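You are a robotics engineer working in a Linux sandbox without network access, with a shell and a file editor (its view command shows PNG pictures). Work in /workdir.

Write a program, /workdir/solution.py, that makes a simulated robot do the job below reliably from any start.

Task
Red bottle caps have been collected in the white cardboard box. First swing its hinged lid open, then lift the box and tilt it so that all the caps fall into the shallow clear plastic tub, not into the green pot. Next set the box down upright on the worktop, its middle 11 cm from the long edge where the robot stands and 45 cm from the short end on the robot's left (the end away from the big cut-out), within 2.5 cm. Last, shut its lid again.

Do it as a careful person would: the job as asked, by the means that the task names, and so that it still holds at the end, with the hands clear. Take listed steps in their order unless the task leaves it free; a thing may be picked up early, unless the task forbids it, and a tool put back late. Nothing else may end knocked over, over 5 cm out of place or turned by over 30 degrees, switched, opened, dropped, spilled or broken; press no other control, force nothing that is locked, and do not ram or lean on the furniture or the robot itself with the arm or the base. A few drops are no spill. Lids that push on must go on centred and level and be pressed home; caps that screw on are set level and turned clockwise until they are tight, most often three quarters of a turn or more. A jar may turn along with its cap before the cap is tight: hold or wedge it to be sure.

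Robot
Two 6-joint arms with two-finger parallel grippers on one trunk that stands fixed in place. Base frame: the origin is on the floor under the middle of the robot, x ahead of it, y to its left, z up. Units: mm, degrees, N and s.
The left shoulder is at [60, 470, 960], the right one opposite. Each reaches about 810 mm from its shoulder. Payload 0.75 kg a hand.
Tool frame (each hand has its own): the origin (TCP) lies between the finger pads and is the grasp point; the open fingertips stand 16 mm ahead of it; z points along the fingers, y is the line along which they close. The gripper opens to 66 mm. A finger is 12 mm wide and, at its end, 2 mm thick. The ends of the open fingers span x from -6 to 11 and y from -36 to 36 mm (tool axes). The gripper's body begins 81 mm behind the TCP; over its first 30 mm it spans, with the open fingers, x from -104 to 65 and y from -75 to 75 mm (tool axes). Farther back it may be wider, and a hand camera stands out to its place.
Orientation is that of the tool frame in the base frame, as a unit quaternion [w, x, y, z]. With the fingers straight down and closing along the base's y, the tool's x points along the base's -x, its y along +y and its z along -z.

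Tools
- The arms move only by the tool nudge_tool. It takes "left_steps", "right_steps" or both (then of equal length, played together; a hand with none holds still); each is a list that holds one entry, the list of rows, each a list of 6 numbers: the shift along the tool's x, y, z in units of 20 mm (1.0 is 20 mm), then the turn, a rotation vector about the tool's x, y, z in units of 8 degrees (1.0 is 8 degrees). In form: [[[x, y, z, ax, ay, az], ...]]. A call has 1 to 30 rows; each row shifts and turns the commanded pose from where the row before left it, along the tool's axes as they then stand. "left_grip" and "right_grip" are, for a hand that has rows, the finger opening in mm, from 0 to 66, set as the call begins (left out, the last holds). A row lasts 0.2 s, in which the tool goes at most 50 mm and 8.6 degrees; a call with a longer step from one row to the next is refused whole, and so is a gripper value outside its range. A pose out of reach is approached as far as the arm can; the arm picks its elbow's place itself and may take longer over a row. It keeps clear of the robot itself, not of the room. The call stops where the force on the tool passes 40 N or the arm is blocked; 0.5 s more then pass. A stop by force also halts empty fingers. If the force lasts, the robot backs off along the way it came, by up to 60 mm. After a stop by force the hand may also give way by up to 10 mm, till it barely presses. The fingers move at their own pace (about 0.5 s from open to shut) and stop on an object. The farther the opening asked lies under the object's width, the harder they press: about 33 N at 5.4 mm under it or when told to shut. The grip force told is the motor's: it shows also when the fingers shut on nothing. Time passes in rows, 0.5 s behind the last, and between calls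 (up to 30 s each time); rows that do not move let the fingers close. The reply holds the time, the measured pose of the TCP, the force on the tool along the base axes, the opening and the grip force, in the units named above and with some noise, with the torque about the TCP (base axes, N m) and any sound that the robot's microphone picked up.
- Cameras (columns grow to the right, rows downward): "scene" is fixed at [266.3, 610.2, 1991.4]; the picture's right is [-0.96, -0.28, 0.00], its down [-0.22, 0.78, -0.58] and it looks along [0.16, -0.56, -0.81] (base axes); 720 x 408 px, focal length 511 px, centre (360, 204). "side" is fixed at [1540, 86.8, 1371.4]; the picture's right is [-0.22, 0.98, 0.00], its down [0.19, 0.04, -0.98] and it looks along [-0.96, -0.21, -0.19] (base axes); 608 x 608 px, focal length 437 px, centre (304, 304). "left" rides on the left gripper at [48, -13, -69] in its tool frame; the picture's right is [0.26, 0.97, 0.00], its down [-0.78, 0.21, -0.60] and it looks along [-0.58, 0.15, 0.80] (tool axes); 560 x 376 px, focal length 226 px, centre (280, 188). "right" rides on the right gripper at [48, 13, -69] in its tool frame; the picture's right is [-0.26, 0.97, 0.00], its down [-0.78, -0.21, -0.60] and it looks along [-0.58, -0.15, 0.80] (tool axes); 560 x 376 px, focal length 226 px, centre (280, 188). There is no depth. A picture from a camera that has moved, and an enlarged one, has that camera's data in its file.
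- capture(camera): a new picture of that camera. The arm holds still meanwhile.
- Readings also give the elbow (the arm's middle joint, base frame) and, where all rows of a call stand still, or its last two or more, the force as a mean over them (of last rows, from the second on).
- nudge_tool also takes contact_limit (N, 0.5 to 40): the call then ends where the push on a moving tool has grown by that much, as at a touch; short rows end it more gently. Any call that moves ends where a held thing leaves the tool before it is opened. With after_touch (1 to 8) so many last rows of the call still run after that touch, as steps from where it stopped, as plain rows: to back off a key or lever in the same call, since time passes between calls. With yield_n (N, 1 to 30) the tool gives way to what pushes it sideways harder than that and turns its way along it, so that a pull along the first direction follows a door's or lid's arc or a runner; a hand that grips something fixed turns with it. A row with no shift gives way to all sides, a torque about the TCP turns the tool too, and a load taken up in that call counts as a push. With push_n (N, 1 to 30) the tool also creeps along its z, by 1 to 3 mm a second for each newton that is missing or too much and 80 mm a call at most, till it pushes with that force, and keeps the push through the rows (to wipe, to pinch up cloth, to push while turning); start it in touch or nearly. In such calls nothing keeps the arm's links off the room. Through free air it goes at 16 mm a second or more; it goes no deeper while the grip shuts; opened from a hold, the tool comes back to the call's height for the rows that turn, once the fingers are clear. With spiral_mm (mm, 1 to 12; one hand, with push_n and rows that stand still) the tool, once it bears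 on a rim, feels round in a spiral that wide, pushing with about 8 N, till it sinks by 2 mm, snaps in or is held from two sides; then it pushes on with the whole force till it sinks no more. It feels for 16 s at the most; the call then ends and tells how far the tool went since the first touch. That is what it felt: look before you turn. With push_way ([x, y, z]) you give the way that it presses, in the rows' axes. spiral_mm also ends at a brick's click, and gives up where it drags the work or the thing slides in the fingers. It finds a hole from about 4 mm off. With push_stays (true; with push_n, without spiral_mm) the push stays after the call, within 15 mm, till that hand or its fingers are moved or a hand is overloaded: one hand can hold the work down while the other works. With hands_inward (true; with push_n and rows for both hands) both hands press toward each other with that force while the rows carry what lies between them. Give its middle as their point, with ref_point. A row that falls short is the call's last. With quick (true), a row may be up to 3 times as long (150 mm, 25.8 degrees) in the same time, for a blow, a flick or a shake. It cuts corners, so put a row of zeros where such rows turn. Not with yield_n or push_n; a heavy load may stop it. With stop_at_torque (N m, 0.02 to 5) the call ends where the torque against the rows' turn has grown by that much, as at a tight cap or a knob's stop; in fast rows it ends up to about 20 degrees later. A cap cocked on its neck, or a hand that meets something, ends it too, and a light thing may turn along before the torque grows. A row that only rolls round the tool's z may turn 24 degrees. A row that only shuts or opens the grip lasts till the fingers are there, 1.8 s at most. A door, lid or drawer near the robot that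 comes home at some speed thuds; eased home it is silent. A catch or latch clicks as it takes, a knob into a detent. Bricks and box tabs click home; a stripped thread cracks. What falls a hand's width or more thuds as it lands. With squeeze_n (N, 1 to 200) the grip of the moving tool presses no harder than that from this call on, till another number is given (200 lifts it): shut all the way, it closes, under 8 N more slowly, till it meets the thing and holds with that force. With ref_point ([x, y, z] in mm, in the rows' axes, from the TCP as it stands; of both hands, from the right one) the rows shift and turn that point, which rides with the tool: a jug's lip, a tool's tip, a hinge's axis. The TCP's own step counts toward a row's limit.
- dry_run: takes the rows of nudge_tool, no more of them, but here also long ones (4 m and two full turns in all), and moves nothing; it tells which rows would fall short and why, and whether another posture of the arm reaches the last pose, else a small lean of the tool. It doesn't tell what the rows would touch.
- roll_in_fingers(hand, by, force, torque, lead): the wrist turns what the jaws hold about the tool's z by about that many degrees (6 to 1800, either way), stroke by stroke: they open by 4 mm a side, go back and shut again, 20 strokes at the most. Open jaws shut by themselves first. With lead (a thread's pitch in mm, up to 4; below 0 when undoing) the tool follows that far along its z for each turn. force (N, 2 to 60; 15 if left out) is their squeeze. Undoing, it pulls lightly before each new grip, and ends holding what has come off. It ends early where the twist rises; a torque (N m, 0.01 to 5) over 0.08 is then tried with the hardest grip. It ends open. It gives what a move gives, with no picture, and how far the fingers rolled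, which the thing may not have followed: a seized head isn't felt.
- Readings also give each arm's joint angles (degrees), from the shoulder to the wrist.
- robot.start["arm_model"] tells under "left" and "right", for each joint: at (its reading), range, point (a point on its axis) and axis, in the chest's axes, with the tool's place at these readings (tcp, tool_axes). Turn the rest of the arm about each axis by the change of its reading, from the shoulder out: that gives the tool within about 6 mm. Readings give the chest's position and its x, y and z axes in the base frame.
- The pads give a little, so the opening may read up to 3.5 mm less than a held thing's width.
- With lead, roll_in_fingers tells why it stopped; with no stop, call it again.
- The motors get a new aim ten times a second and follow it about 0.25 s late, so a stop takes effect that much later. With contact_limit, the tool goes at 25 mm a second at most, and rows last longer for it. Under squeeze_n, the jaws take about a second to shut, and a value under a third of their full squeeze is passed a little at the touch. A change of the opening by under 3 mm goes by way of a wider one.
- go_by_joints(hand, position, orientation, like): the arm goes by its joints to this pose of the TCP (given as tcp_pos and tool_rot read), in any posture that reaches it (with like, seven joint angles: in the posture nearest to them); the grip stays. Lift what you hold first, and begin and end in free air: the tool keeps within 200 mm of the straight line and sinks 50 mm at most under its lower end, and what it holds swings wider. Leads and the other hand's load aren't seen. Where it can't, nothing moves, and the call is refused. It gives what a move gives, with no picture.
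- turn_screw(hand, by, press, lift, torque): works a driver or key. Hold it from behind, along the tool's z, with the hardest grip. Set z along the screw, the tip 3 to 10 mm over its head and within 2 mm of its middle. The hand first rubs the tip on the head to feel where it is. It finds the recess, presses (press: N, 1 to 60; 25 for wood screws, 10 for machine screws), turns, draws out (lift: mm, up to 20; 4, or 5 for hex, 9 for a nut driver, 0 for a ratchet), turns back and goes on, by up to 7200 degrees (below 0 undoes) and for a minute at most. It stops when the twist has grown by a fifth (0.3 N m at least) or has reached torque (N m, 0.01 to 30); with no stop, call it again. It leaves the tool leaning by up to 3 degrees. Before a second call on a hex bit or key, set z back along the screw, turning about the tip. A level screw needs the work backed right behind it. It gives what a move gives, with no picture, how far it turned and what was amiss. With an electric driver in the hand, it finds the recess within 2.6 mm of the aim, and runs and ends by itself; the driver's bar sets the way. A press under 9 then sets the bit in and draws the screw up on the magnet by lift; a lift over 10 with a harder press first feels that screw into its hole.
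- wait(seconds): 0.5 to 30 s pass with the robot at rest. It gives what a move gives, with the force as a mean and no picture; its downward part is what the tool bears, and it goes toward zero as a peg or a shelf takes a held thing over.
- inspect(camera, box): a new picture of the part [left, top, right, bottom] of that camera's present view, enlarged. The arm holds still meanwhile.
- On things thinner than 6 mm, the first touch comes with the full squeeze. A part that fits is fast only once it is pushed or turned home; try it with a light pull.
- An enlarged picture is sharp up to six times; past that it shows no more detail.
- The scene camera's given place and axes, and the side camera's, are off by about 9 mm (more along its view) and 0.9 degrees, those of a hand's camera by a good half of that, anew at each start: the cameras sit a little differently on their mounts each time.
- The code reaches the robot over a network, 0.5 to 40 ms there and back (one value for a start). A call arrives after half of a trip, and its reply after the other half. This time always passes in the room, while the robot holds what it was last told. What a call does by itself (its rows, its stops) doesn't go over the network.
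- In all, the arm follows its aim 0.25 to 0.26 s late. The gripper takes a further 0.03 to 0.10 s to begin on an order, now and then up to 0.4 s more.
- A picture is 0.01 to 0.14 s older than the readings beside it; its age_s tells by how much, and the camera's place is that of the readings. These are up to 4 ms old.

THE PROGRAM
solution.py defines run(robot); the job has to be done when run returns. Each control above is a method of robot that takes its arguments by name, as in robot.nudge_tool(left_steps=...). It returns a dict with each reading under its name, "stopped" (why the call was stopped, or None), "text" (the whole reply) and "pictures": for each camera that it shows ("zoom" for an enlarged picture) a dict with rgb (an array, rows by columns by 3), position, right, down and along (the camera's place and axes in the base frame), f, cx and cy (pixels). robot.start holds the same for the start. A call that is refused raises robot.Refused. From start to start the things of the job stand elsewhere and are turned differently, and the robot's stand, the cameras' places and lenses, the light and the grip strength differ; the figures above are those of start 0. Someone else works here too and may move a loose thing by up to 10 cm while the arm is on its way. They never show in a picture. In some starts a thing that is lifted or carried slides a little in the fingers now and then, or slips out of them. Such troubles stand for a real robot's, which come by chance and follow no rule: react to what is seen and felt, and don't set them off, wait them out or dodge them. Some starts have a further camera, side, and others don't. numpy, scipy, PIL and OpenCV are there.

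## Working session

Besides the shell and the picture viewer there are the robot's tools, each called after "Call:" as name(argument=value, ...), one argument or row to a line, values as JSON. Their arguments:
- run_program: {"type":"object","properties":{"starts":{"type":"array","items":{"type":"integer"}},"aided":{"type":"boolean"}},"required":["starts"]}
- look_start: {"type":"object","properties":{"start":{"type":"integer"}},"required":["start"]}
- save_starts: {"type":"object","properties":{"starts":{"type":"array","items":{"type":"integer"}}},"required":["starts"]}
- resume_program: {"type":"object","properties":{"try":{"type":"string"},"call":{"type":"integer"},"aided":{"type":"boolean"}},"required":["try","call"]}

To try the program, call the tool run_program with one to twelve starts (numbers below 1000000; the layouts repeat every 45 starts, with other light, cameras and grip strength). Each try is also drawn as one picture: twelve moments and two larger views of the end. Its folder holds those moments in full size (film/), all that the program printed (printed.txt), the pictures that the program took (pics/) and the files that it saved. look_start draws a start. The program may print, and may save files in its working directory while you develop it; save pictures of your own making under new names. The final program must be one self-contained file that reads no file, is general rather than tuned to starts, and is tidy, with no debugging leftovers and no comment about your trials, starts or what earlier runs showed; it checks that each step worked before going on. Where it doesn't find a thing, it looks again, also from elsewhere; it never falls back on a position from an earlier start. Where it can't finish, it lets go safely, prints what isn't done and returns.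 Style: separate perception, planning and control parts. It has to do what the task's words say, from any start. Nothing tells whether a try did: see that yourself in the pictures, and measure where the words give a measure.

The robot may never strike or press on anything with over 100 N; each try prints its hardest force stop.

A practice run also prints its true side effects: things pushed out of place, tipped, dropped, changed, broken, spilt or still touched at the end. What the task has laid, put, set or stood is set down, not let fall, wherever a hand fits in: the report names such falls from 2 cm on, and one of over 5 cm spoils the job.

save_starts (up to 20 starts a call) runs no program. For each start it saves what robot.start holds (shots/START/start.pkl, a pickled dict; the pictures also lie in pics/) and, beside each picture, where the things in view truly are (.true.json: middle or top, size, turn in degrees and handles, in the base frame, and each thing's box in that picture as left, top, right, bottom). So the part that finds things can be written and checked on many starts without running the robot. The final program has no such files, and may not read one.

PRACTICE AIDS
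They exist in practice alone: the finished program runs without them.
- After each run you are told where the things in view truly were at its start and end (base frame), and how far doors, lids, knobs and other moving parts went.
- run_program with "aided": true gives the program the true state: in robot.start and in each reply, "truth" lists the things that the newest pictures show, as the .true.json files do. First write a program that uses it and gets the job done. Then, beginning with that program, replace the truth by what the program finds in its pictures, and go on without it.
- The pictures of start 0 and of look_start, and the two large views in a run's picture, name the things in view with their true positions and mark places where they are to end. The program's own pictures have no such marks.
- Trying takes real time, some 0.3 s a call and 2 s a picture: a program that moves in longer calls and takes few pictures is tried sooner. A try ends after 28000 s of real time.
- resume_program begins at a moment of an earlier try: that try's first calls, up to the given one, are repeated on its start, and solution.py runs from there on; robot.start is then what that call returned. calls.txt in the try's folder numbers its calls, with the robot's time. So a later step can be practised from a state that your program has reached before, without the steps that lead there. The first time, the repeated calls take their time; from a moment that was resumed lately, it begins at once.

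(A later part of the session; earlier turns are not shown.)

```bash
cd /workdir && ls && cat build.sh && wc -l src/*.py && cat src/a_head.py && cat dev.py src/dev.py 2>/dev/null
```

```text
b1.py
b2.py
build.sh
dev.py
e1.py
e2.py
e3.py
e4.py
e5.py
g.py
lab.py
lab2.py
lg.sh
mkresume.py
pics
res.pkl
runs
sheet.py
shots
solution.py
src
start0
t1.py
t10.py
t11.py
t12.py
t13.py
t14.py
t15.py
t16.py
t17.py
t2.py
t3.py
t4.py
t5.py
t6.py
t7.py
t8.py
t9.py
tab.py
util.py
v
ws.py
#!/bin/sh
# ./build.sh -> final program;  ./build.sh dev -> with logging wrapper
cd /workdir; cat src/[a-h]_*.py > solution.py; [ "$1" = dev ] && cat dev.py >> solution.py; python3 -c "import ast;ast.parse(open('solution.py').read())"; wc -l solution.py
  154 src/a_head.py
  290 src/b_see.py
  167 src/c_arm.py
  274 src/c_rig.py
  189 src/d_plan.py
  113 src/e_lid.py
   65 src/e_shove.py
  127 src/f_control.py
  434 src/h_job.py
 1813 total
"""Open the box, pour the caps into the tub, set the box down at its place and shut it.

Parts: geometry, perception, planning, control and the job itself. Units: mm and degrees.
"""
import collections
import functools
import itertools

import cv2
import numpy as np
from scipy.optimize import least_squares
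from scipy.spatial.transform import Rotation

TABLE_Z = 920.0
BOX_HALF, BOX_HEIGHT, WALL = 75.0, 98.0, 3.0
LID_LENGTH, LID_HALF_THICK, HINGE_Z, LID_OPEN = 156.0, 1.5, 100.0, 150.0
TUB_RIM, TUB_FOOT, TUB_HEIGHT = (80.0, 60.0, 25.0), (68.0, 48.0, 18.0), 50.0
FROM_LONG_EDGE, FROM_SHORT_END, TOLERANCE = 110.0, 450.0, 25.0
AIM_FROM_LONG_EDGE, AIM_WITHIN = 92.0, 5.0
HANDS = ("right", "left")
UP = np.array([0.0, 0.0, 1.0])


class Trouble(Exception):
    """A step could not be done."""


class Upset(Trouble):
    """A move did not go as planned; the step may be tried again."""


class NoWay(Upset):
    """No free way was found; nothing has moved."""


class Lost(Upset):
    """A thing is not where it was looked for."""


# ---------------------------------------------------------------- geometry

def unit(v):
    v = np.asarray(v, float)
    return v / np.linalg.norm(v, axis=-1, keepdims=True)


def turn(axis, degrees):
    """Rotation matrices about the axis 0, 1 or 2; degrees may be an array."""
    a = np.radians(degrees)
    i, j = (axis + 1) % 3, (axis + 2) % 3
    R = np.zeros(np.shape(a) + (3, 3))
    R[..., axis, axis] = 1
    R[..., i, i] = R[..., j, j] = np.cos(a)
    R[..., j, i] = np.sin(a)
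    R[..., i, j] = -np.sin(a)
    return R


def rotation(vector):
    return Rotation.from_rotvec(vector, degrees=True).as_matrix()


def rotation_vector(R):
    return Rotation.from_matrix(R).as_rotvec(degrees=True)


def pose(R=None, p=(0, 0, 0)):
    R = np.eye(3) if R is None else R
    T = np.zeros(np.broadcast_shapes(R.shape[:-2], np.shape(p)[:-1]) + (4, 4))
    T[..., :3, :3], T[..., :3, 3], T[..., 3, 3] = R, p, 1
    return T


def inverse(T):
    Rt = np.swapaxes(T[..., :3, :3], -1, -2)
    return pose(Rt, -(Rt @ T[..., :3, 3:])[..., 0])


def apply(T, points):
    """Points (n, 3) or one point through one pose, or points (n, 3) through a stack of poses."""
    moved = np.asarray(points, float) @ np.swapaxes(T[..., :3, :3], -1, -2)
    return moved + (T[:3, 3] if T.ndim == 2 else T[..., None, :3, 3])


def shifted(T, by):
    return pose(T[..., :3, :3], T[..., :3, 3] + by)


def on_table(x, y, yaw):
    x, y, yaw = np.broadcast_arrays(x, y, yaw)
    return pose(turn(2, yaw), np.stack([x, y, np.full(x.shape, TABLE_Z)], -1))


def heading(T):
    return np.degrees(np.arctan2(T[1, 0], T[0, 0]))


def apart(A, B, lever=100.0):
    """How far two poses are apart, for points this far from their origin."""
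    step = inverse(A) @ B
    return np.linalg.norm(step[:3, 3]) + lever * np.radians(np.linalg.norm(rotation_vector(step[:3, :3])))


def axes_from(z, y):
    """Axes with the given z and with y as near to the given one as can be."""
    z = unit(z)
    x = unit(np.cross(y, z))
    return np.stack([x, np.cross(z, x), z], -1)


def between(A, B, mm, degrees):
    """Poses from just after A up to B, in steps no longer than given."""
    spin = rotation_vector(A[:3, :3].T @ B[:3, :3])
    shift = B[:3, 3] - A[:3, 3]
    n = max(1, int(np.ceil(max(np.linalg.norm(shift) / mm, np.linalg.norm(spin) / degrees))))
    part = np.arange(1, n + 1)[:, None] / n
    return pose(A[:3, :3] @ rotation(part * spin), A[:3, 3] + part * shift)


def lid_pose(angle):
    """The lid's frame in the box's. The box's x runs from the hinge to the lip, its z up from its foot."""
    return pose(turn(1, -np.asarray(angle, float)), (-BOX_HALF, 0, HINGE_Z))


class Block:
    """A cuboid between two corners of its own frame."""

    def __init__(self, frame, low, high):
        self.frame, self.low, self.high = frame, np.array(low, float), np.array(high, float)

    def distance(self, points):
        """Signed distance of points; below zero inside."""
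        local = (points - self.frame[:3, 3]) @ self.frame[:3, :3]
        out = np.maximum(self.low - local, local - self.high)
        return np.linalg.norm(np.maximum(out, 0), axis=-1) + np.minimum(out.max(-1), 0)

    def hides(self, eye, points, shrink=0.4):
        """Which points lie behind this block, seen from the eye."""
        back = inverse(self.frame)
        start = apply(back, eye)
        ray = apply(back, points) - start + 1e-9
        a, b = (self.low + shrink - start) / ray, (self.high - shrink - start) / ray
        enter, leave = np.minimum(a, b).max(-1), np.maximum(a, b).min(-1)
        return (enter < leave) & (enter < 1) & (leave > 0)


def body_block(box):
    return Block(box, (-BOX_HALF, -BOX_HALF, 0), (BOX_HALF, BOX_HALF, BOX_HEIGHT))


def lid_block(box, angle):
    return Block(box @ lid_pose(angle), (0, -BOX_HALF, -LID_HALF_THICK), (LID_LENGTH, BOX_HALF, LID_HALF_THICK))




# ---- development wrapper (not part of the final program)
import sys, time, pickle, traceback
np.set_printoptions(suppress=True,linewidth=250,precision=1)
_run=run
class Spy:
    def __init__(s,r): s.__dict__.update(r=r,T={},n=0,t=0)
    def __getattr__(s,k):
        a=getattr(s.r,k)
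        if k in('start','Refused'): return a
        def f(**kw):
            x=a(**kw);s.n+=1;s.t=x.get('time',s.t)
            t=x.get('truth')
            if t: s.T.update({y['name']:y for y in (t['things'] if isinstance(t,dict) else t)})
            snd=[l for l in x.get('text','').split('\n') if any(w in l.lower() for w in('sound','thud','click','heard'))]
            if x.get('stopped') or snd: print('      !!',s.n,k,x.get('stopped'),snd)
            return x
        return f
def run(robot):
    out=sys.stdout;sys.stdout=open('log.txt','w',1);R=Spy(robot);depth=[0];S=[];jobs=[]
    def tr():
        b=R.T.get('white hinge box');u=R.T.get('plastic drip tub')
        return '' if not b else f"TRUE {b['centre']} yaw {(b['yaw']-90+180)%360-180:.0f} tilt {b.get('tilt')} lid {R.T.get('white hinge box lid',{}).get('now')} tub {u and u['centre'][:2]}"
    def wrap(name):
        f=getattr(Job,name)
        def g(self,*a,**k):
            jobs[:]=[self];quiet=name.startswith('find');t0=time.process_time()
            if not quiet: print('  '*depth[0]+f'> {name} call {R.n} t {R.t}',*[ (x.model.hand,round(float(x.cost),2),*((x.end,) if name=='swing' else (x.pour,numbers_of(x.ends[0]),x.grip.hold[:3,3],(100*x.grip.hold[:3,2]).round()))) for x in a[:1] if hasattr(x,'model') and x.model])
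            depth[0]+=1
            try: r=f(self,*a,**k)
            except Exception as e:
                print('  '*depth[0]+f'X {name}: {type(e).__name__} {e}');raise
            finally: depth[0]-=1
            if name=='find_box': print('  '*depth[0]+f'box {numbers_of(self.box)} lid {self.lid} moved {r:.1f} off {self.box[:2,3]-self.aim} | {tr()} [{R.n}] {time.process_time()-t0:.0f}s')
            if name=='find_tub': print('  '*depth[0]+f'tub {numbers_of(self.tub)} moved {r:.1f} | {tr()} [{R.n}]')
            if name=='find_held_box': print('  '*depth[0]+f'held {apply(r,(0,0,49))} yaw {heading(r):.0f} tilt {np.degrees(np.arccos(min(1,r[2,2]))):.1f} lid {self.lid} slide {(inverse(self.carrying.grip.hold)@self.hold)[:3,3]} {rotation_vector((inverse(self.carrying.grip.hold)@self.hold)[:3,:3])} gap {self.arm.gap} | {tr()} [{R.n}]')
            if name=='survey': print(f'  box {numbers_of(self.box)} tub {numbers_of(self.tub)} near {self.near:.1f} left {self.left:.1f} | {tr()}\n  ',{k:v for k,v in self.eyes.rig.errors.items()},len(self.obstacles))
            if name in('caps_left','first_sight','shove','bring_over_tub'): print('  '*depth[0]+f'= {r}'.replace('\n',''))
            return r
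        setattr(Job,name,g)
    for n in 'survey first_sight open_lid shut_lid swing pick_up tip_out set_down release caps_left finish place_box recover find_box find_tub find_held_box shove check_caps let_go bring_over_tub level'.split():
        if hasattr(Job,n): wrap(n)
    def spy(name):
        f=globals()[name]
        def g(*a,**k):
            r=f(*a,**k)
            if depth[0] and not (name=='locate_tub' and len(a)<4):
                print('  '*depth[0]+'  .',name,*((r.met*100).round(),'ev %.0f'%r.evidence) if hasattr(r,'met') else ((r[0],(r[1]*100).round()) if name=='locate_tub' else (round(r[0]),np.sum(r[1]))))
            return r
        globals()[name]=g
    for n in('locate_box','locate_held_box','locate_tub','red_inside','red_around'): spy(n)
    try: _run(R)
    except Exception: traceback.print_exc(file=sys.stdout)
    print('END calls',R.n,'t',R.t,'cpu',round(time.process_time()),[(k,v['centre']) for k,v in R.T.items() if 'cap' in k])
    if jobs: j=jobs[0];pickle.dump(dict(errors=j.eyes.rig.errors,near=j.near,left=j.left,box=j.box,tub=j.tub),open('state.pkl','wb'))
    sys.stdout.close();sys.stdout=out;L=open('log.txt').read().strip().split('\n');print(L[-2][:300])
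```

```bash
cd /workdir && cat src/h_job.py
```

```text
# ---------------------------------------------------------------- the job

class Job:
    """What is known of the things, and the steps that work on them. One arm at a time leaves its place of rest."""

    def __init__(self, robot):
        self.robot = robot
        self.arms = {hand: Arm(robot, hand) for hand in HANDS}
        self.models = [arm.model for arm in self.arms.values()]
        self.eyes, self.arm = Eyes(robot, self.arms), self.arms["right"]
        self.box = self.tub = self.near = self.left = None
        self.lid, self.full, self.pours, self.obstacles = 0.0, True, 0, []
        self.carrying = self.hold = None
        self.failures = collections.Counter()

    # ---- room

    def blocks(self, hand, with_box=True):
        other = next(arm for arm in self.arms.values() if arm.hand != hand)
        blocks = [MAST, *self.obstacles, *other.model.blocks(other.home + other.model.offsets)]
        if self.box is None:
            return blocks + [WORK_AREA]
        return blocks + [tub_block(self.tub)] + [body_block(self.box), lid_block(self.box, self.lid)] * with_box

    def surroundings(self):
        return {hand: self.blocks(hand, with_box=False) for hand in HANDS}

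    def rest(self):
        if np.abs(self.arm.aim - self.arm.home).max() > 0.5:
            self.arm.go(self.arm.home + self.arm.model.offsets, self.blocks(self.arm.hand))

    def go(self, hand, posture, **options):
        if hand != self.arm.hand:
            self.rest()
            self.arm = self.arms[hand]
        self.arm.go(posture, self.blocks(hand), **options)

    # ---- looking

    def tour(self, hand, target, count, **options):
        """Views of a place from the hand's camera, in postures that are unlike each other."""
        postures = viewpoints(self.arms[hand].model, target, self.blocks(hand), **options)[0]
        for posture in spread_out(postures, self.arms[hand].planned, count):
            try:
                self.go(hand, posture)
            except NoWay:
                continue
            yield self.eyes.look(hand)

    def overviews(self):
        """One view of the worktop after another, from ever further places."""
        self.rest()
        for camera in self.eyes.fixed:
            yield self.eyes.look(camera)
        for hand, model in zip(HANDS, self.models):
            for view in self.tour(hand, np.array([520.0, 80.0 * model.outward, TABLE_Z]), 3, distances=(480, 560)):
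                yield self.eyes.look("scene")
                yield view

    def first_sight(self):
        """(x, y, yaw) of the shut box and of the tub, roughly."""
        box = None
        for view in self.overviews():
            if box is None:
                box, sure = find_shut_box(view)
                box = box if sure > 0.95 else None
            if box is not None:
                tub, sure = find_tub(view, standing(box))
                if sure > 0.5:
                    return np.array([box, tub])
        raise Trouble("the box or the tub is nowhere to be seen")

    def survey(self):
        """Find the things and the worktop's edges, and learn how cameras and joints are off."""
        found = self.first_sight()
        self.box, self.tub = standing(found[0]), standing(found[1])
        box_middle, tub_middle = apply(self.box, (0, 0, 50)), apply(self.tub, (0, 0, 25))
        views = self.eyes.close_ups(box_middle, 190) + self.eyes.close_ups(tub_middle, 160)
        views += [*self.tour("right", box_middle, 6), *self.tour("left", box_middle, 6), *self.tour("left", tub_middle, 3)]
        if np.abs(self.first_sight() - found)[:, :2].max() > 6:
            raise Upset("the things were moved while they were being measured")
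        box, tub, met = self.eyes.rig.adjust(views, *found)
        self.box, self.tub = standing(box), standing(tub)
        for camera in ("scene", *HANDS):
            if sum(share > 0.35 for view, share in zip(views, met[0]) if view.camera == camera) < (3 if camera in HANDS else 1):
                raise Upset(f"the views of the {camera} camera do not agree")
        views = [view for view, share in zip(views, met.max(0)) if share > 0.25] + [self.eyes.look(camera) for camera in self.eyes.fixed]
        self.near, self.left, clear = find_worktop(views, self.box, self.tub)
        if clear < 0.12:
            raise Upset("the worktop's edges are not clear")
        self.obstacles = find_obstacles(views, self.near, self.left, [body_block(self.box), tub_block(self.tub)])

    def find_box(self, lids=None, by_hand=True):
        """Measure the standing box and its lid anew; gives how far it is from where it was thought to be."""
        before, lids = self.box, lids or (self.lid,)
        for attempt in range(4):
            middle = apply(self.box, (-20 * (max(lids) > 90), 0, 70))
            views = self.eyes.close_ups(middle, 220 if attempt < 2 else 380) + [self.eyes.look(self.arm.hand) for _ in range(by_hand)]
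            seen = locate_box(views, self.box, lids, 126, np.arange(-24, 25, 8) if attempt < 2 else np.arange(-180, 180, 8))
            shift = np.linalg.norm((seen.frame - self.box)[:3, 3])
            if seen.met.max() > 0.3:
                self.box, self.lid = seen.frame, seen.lid
                if shift < 40:
                    return apart(before, self.box)
        raise Lost("the box is not to be seen standing upright")

    def find_tub(self, held=None):
        """Measure the tub anew; gives how far it is from where it was thought to be."""
        before = self.tub
        views = self.eyes.close_ups(apply(self.tub, (0, 0, 25)), 220)
        for view in views:
            hide_box(view, self.box if held is None else held, self.lid)
        tub, met = locate_tub(views, numbers_of(self.tub), 126, np.arange(-24, 25, 8))
        old, new = (evidence(views, tub_edges(6.0), frame[None], 1.5)[0] for frame in (self.tub, standing(tub)))
        if new > old + 12 and met.max() > 0.25:
            self.tub = standing(tub)
        return apart(before, self.tub)

    def find_held_box(self):
        """Measure how the box now sits in the fingers; gives its frame."""
        expected = self.arm.tcp @ inverse(self.hold)
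        if self.arm.gap < 0.3:
            raise Upset("the fingers are empty")
        seen = locate_held_box(self.eyes.close_ups(apply(expected, (-20, 0, 70)), 220), expected, self.hold, self.lid)
        if seen.met.max() > 0.25:
            self.hold, self.lid = inverse(seen.frame) @ self.arm.tcp, seen.lid
        return self.arm.tcp @ inverse(self.hold)

    def caps_left(self):
        """Look into the standing box until all of its floor has been seen."""
        unseen, middle = np.ones(len(FLOOR), bool), apply(self.box, (0, 0, 40))
        views = self.eyes.close_ups(middle, 150)
        for _ in range(4):
            for view in views:
                red, seen = red_inside(view, self.box)
                if red > 60:
                    return True
                unseen &= ~seen
            hand, posture = best_look_inside(self.models, self.arm.hand, self.arm.planned, self.box, unseen, {h: self.blocks(h) for h in HANDS})
            if hand is None:
                break
            self.go(hand, posture)
            views = [self.eyes.look(hand)]
        return False

    def check_caps(self):
        """Raise unless there are caps in the tub and none on the worktop around it."""
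        self.find_tub()
        views = self.eyes.close_ups(apply(self.tub, (0, 0, 10)), 260)
        for view in views:
            hide_box(view, self.box, self.lid)
        inside, outside = red_around(views[0], self.tub, self.near, self.left)
        if outside > 250 or inside < 150:
            raise Trouble("not all the caps have landed in the tub")

    # ---- the lid

    def come_up(self, model, poses, gap):
        """Go to the first two poses and look again; gives the poses anew, or None if the box has been moved far."""
        on_box, lid = inverse(self.box) @ poses, self.lid
        self.go(model.hand, model.joints(poses[0]), grip=gap)
        self.arm.trace(poses[1], mm=18)
        self.arm.settle()
        if self.find_box() < 12 and abs(self.lid - lid) < 8:
            return self.box @ on_box
        self.arm.trace(poses[0])
        return None

    def swing(self, stroke):
        if stroke.model is None:
            raise Trouble("neither arm can get at the lid")
        poses = self.come_up(stroke.model, stroke.poses, 0.0)
        if poses is not None:
            self.arm.trace(poses[1:WAY_IN], mm=12)
            self.arm.settle(1.2)
            self.arm.trace(poses[WAY_IN - 1:-1], mm=11, degrees=4, free=False)
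            self.arm.trace(poses[-1])
            self.find_box((self.lid, stroke.end))

    def shove(self, cost_now):
        """Slide or turn the box on the worktop if that makes the work clearly easier; tells whether it was tried."""
        shove = plan_shove(self.models, self.box, self.round_lid, self.near, self.surroundings(), self.planner(), self.full)
        if shove.cost >= cost_now - 0.5:
            return False
        poses = self.come_up(shove.model, shove.poses, 0.0)
        if poses is not None:
            self.arm.trace(poses[1:], mm=8, free=False)
            self.box = shove.box
            self.find_box()
        return True

    @property
    def round_lid(self):
        return 5 * round(self.lid / 5) if self.lid > 3 else 0

    def open_lid(self):
        misses = 0
        for _ in range(12):
            if self.lid > OPEN_ENOUGH:
                return
            stroke, lid = plan_opening(self.models, self.box, self.round_lid, self.surroundings()), self.lid
            if stroke.cost + misses > 2.8 and self.shove(stroke.cost + misses + self.planner().plan(self.box, self.full).cost):
                misses = 0
                continue
            self.swing(stroke)
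            misses += self.lid < lid + 10
        raise Trouble("the lid does not stay open")

    def closing(self):
        return plan_stroke(self.models, self.box, min(LID_OPEN, self.round_lid + 5), 0, self.surroundings())

    def shut_lid(self):
        """Swing the lid shut, as long as the box stands at its place."""
        for _ in range(4):
            if self.lid < 3 or self.off_aim > TOLERANCE:
                return
            self.swing(self.closing())
        raise Trouble("the lid does not stay shut")

    # ---- the box

    @property
    def aim(self):
        return np.array([self.near + AIM_FROM_LONG_EDGE, self.left - FROM_SHORT_END])

    @property
    def off_aim(self):
        return np.linalg.norm(self.box[:2, 3] - self.aim)

    def planner(self):
        blocks, things = self.surroundings(), self.obstacles + [tub_block(self.tub)]
        goals = on_table(*self.aim, YAWS)
        goals = goals[stand_room(goals, things) > 4]
        costs = np.array([plan_stroke(self.models, goal, LID_OPEN, 0, blocks).cost + askew(goal) for goal in goals])
        if not np.isfinite(costs).any():
            raise Trouble("the box's place is not free")
        lid = self.round_lid if self.lid > OPEN_ENOUGH else 140
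        return CarryPlanner(self.models, lid, self.tub, goals, costs, free_stands(self.box, self.aim, self.near, things), blocks, self.failures)

    def pick_up(self, carry):
        """Pinch a wall and lift; False if the box had been moved meanwhile."""
        approach = self.come_up(carry.model, self.box @ carry.grip.approach, GRIP_GAP)
        if approach is None:
            return False
        self.carrying = carry
        self.arm.trace(approach[1:], mm=12)
        self.arm.settle(1.5)
        self.arm.set_gap(0.0)
        self.hold = carry.grip.hold
        self.arm.trace(shifted(approach[-1], CARRY_HEIGHT * UP), mm=12)
        self.arm.settle(3.0)
        self.find_held_box()
        return True

    def carry_to(self, tool):
        """Take the held box to where the tool has this pose; False if there is no free way."""
        model, blocks = self.arm.model, self.blocks(self.arm.hand, with_box=False)
        for room in (25.0, 12.0):
            path = carry_route(model, self.hold, self.arm.planned, model.joints(tool), blocks, room)
            if path is not None:
                self.arm.follow(path, mm=20, degrees=5.5)
                self.arm.settle(3.0)
                return True
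        return False

    def bring_over_tub(self):
        """Choose how to pour with the box as it now sits in the fingers, and go to where the tilting begins."""
        blocks = self.blocks(self.arm.hand, with_box=False)
        for slack in (0.0, SLACK):
            for _, pour, _ in pour_choices(self.arm.model, self.hold, self.tub, blocks, slack=slack):
                if self.carry_to(pour_poses(self.tub, *pour)[0] @ self.hold):
                    return pour
        raise Upset("the tub is out of reach with this grip")

    def tip_out(self):
        """Tilt the box over the tub. Up to where caps might slide, see that box and tub are where they should be."""
        self.find_tub(self.arm.tcp @ inverse(self.hold))
        for _ in range(4):
            boxes, steady = pour_poses(self.tub, *self.bring_over_tub()), True
            for tilted in boxes[[0, 2]]:
                self.arm.trace(tilted @ self.hold, mm=15, degrees=4)
                held = self.find_held_box()
                steady = self.find_tub(held) < 8 and apart(held, tilted) < 30
                if not steady:
                    break
            tools = boxes @ self.hold
            if steady and self.arm.model.path_ease(self.arm.model.joints(tools)) > -2 * SLACK:
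                self.pours += 1
                self.arm.trace(tools[2:], mm=10, degrees=2)
                if self.pours > 1:
                    self.arm.trace(shifted(tools[-1], np.outer([12, 0] * 4, UP)), free=False)
                self.robot.wait(seconds=1.5)
                self.arm.trace(tools[::-1], mm=18, degrees=5)
                return
            self.level()
        raise Upset("the box does not come to rest over the tub")

    def level(self):
        """Tip the held box back about its lip, so that nothing falls out."""
        tool = self.arm.model.tcp(self.arm.planned)
        box = tool @ inverse(self.hold)
        excess = np.degrees(np.arccos(box[2, 2])) - TILTS[0]
        if excess > 5:
            R = rotation(excess * unit(np.cross(box[:3, 2], UP)))
            pivot = min(apply(box, [(BOX_HALF, side * BOX_HALF, BOX_HEIGHT) for side in (-1, 1)]), key=lambda p: p[2])
            self.arm.trace(between(tool, pose(R, pivot - R @ pivot + 35 * UP) @ tool, 30, 10), mm=15, degrees=4)

    def set_down(self):
        """Set the held box on the first of the planned stands that the arm can bring it to, and let go."""
        self.find_held_box()
        for stand in self.carrying.ends:
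            poses = landing(self.arm.model, self.carrying.grip, self.hold, stand)
            if poses is not None and stand_room(stand, [tub_block(self.tub)]) > 2 and self.carry_to(poses[0]):
                break
        else:
            raise Upset("there is no place within reach for the box")
        for height in (10, 0):
            self.find_held_box()
            anew = landing(self.arm.model, self.carrying.grip, self.hold, stand)
            poses = poses if anew is None else anew
            if height:
                self.arm.trace(shifted(poses[1], height * UP), mm=10)
                self.arm.settle(1.2)
        self.arm.trace([poses[1], shifted(poses[2], -2 * UP)], mm=4, free=False)
        self.box = stand
        self.release()

    def release(self):
        way = self.box @ self.carrying.grip.approach[::-1]
        way = shifted(self.arm.model.tcp(self.arm.planned), (way - way[0])[:, :3, 3])
        self.arm.set_gap(GRIP_GAP)
        self.hold = self.carrying = None
        self.arm.trace(way, mm=14, free=False)
        self.find_box()

    def carry(self):
        carry = self.planner().plan(self.box, self.full)
        if carry.cost > 5 and self.shove(carry.cost):
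            return
        if carry.model is None:
            raise Trouble("neither arm can carry the box")
        if self.pick_up(carry):
            if carry.pour is not None:
                self.tip_out()
            self.set_down()

    def empty_box(self):
        for _ in range(10):
            self.open_lid()
            if self.pours and not self.caps_left():
                self.full = False
                return
            self.carry()
        raise Trouble("caps stay in the box")

    def place_box(self):
        for _ in range(5):
            if self.off_aim < AIM_WITHIN and (self.lid < 3 or self.closing().model):
                return
            self.open_lid()
            self.carry()
        if self.off_aim > TOLERANCE:
            raise Trouble("the box does not get to its place")

    def finish(self):
        """Shut the lid and draw back. A box that has left its place meanwhile is opened, put back and shut again."""
        for _ in range(4):
            self.shut_lid()
            self.rest()
            self.find_box(by_hand=False)
            if self.off_aim < AIM_WITHIN + 1.5 and self.lid < 3:
                return
            self.place_box()
        self.shut_lid()
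        self.rest()
        raise Trouble(f"the box keeps leaving its place and stands {self.off_aim:.0f} mm off")

    # ---- when something goes wrong

    def recover(self):
        """Set down what is held, or draw the hand back and find where the box has got to."""
        if self.carrying is not None:
            self.failures[grip_name(self.carrying.model, self.carrying.grip)] += 0.4
        if self.hold is not None and self.arm.gap > 0.3:
            self.level()
            self.set_down()
        elif self.near is not None:
            if self.hold is not None:
                self.box = on_table(*apply(self.arm.tcp @ inverse(self.hold), (0, 0, 50))[:2], heading(self.arm.tcp @ inverse(self.hold)))
            self.hold = self.carrying = None
            self.arm.rise(60)
            self.find_box((0, max(self.lid, 60), LID_OPEN))

    def attempt(self, step, tries=6):
        for number in range(tries):
            try:
                if number:
                    self.recover()
                return step()
            except Upset:
                if number == tries - 1:
                    raise

    def lower(self):
        """With no better place left, let a box that is still held down onto the worktop where it is."""
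        if self.hold is not None:
            drop = apply(self.arm.tcp @ inverse(self.hold), load_points((self.round_lid,)))[:, 2].min() - TABLE_Z
            self.arm.trace(shifted(self.arm.tcp, -drop * UP), mm=8, free=False)
            self.arm.set_gap(GRIP_GAP)
            self.hold = None
            self.arm.rise(70)

    def let_go(self):
        for action in [self.recover, self.lower] * (self.hold is not None) + [self.rest]:
            try:
                action()
            except (Trouble, self.robot.Refused):
                continue


def run(robot):
    job = Job(robot)
    steps = [("find the things", job.survey), ("open the lid", job.open_lid), ("pour the caps out", job.empty_box),
             ("set the box down at its place", job.place_box), ("shut the lid", job.finish), ("get every cap into the tub", job.check_caps)]
    for number, (_, step) in enumerate(steps):
        try:
            job.attempt(step)
        except (Trouble, robot.Refused) as trouble:
            job.let_go()
            print(f"Not done: {', '.join(name for name, _ in steps[number:])} ({trouble}).")
            return
    print("Done: the caps are in the tub, and the box stands shut at its place.")
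```

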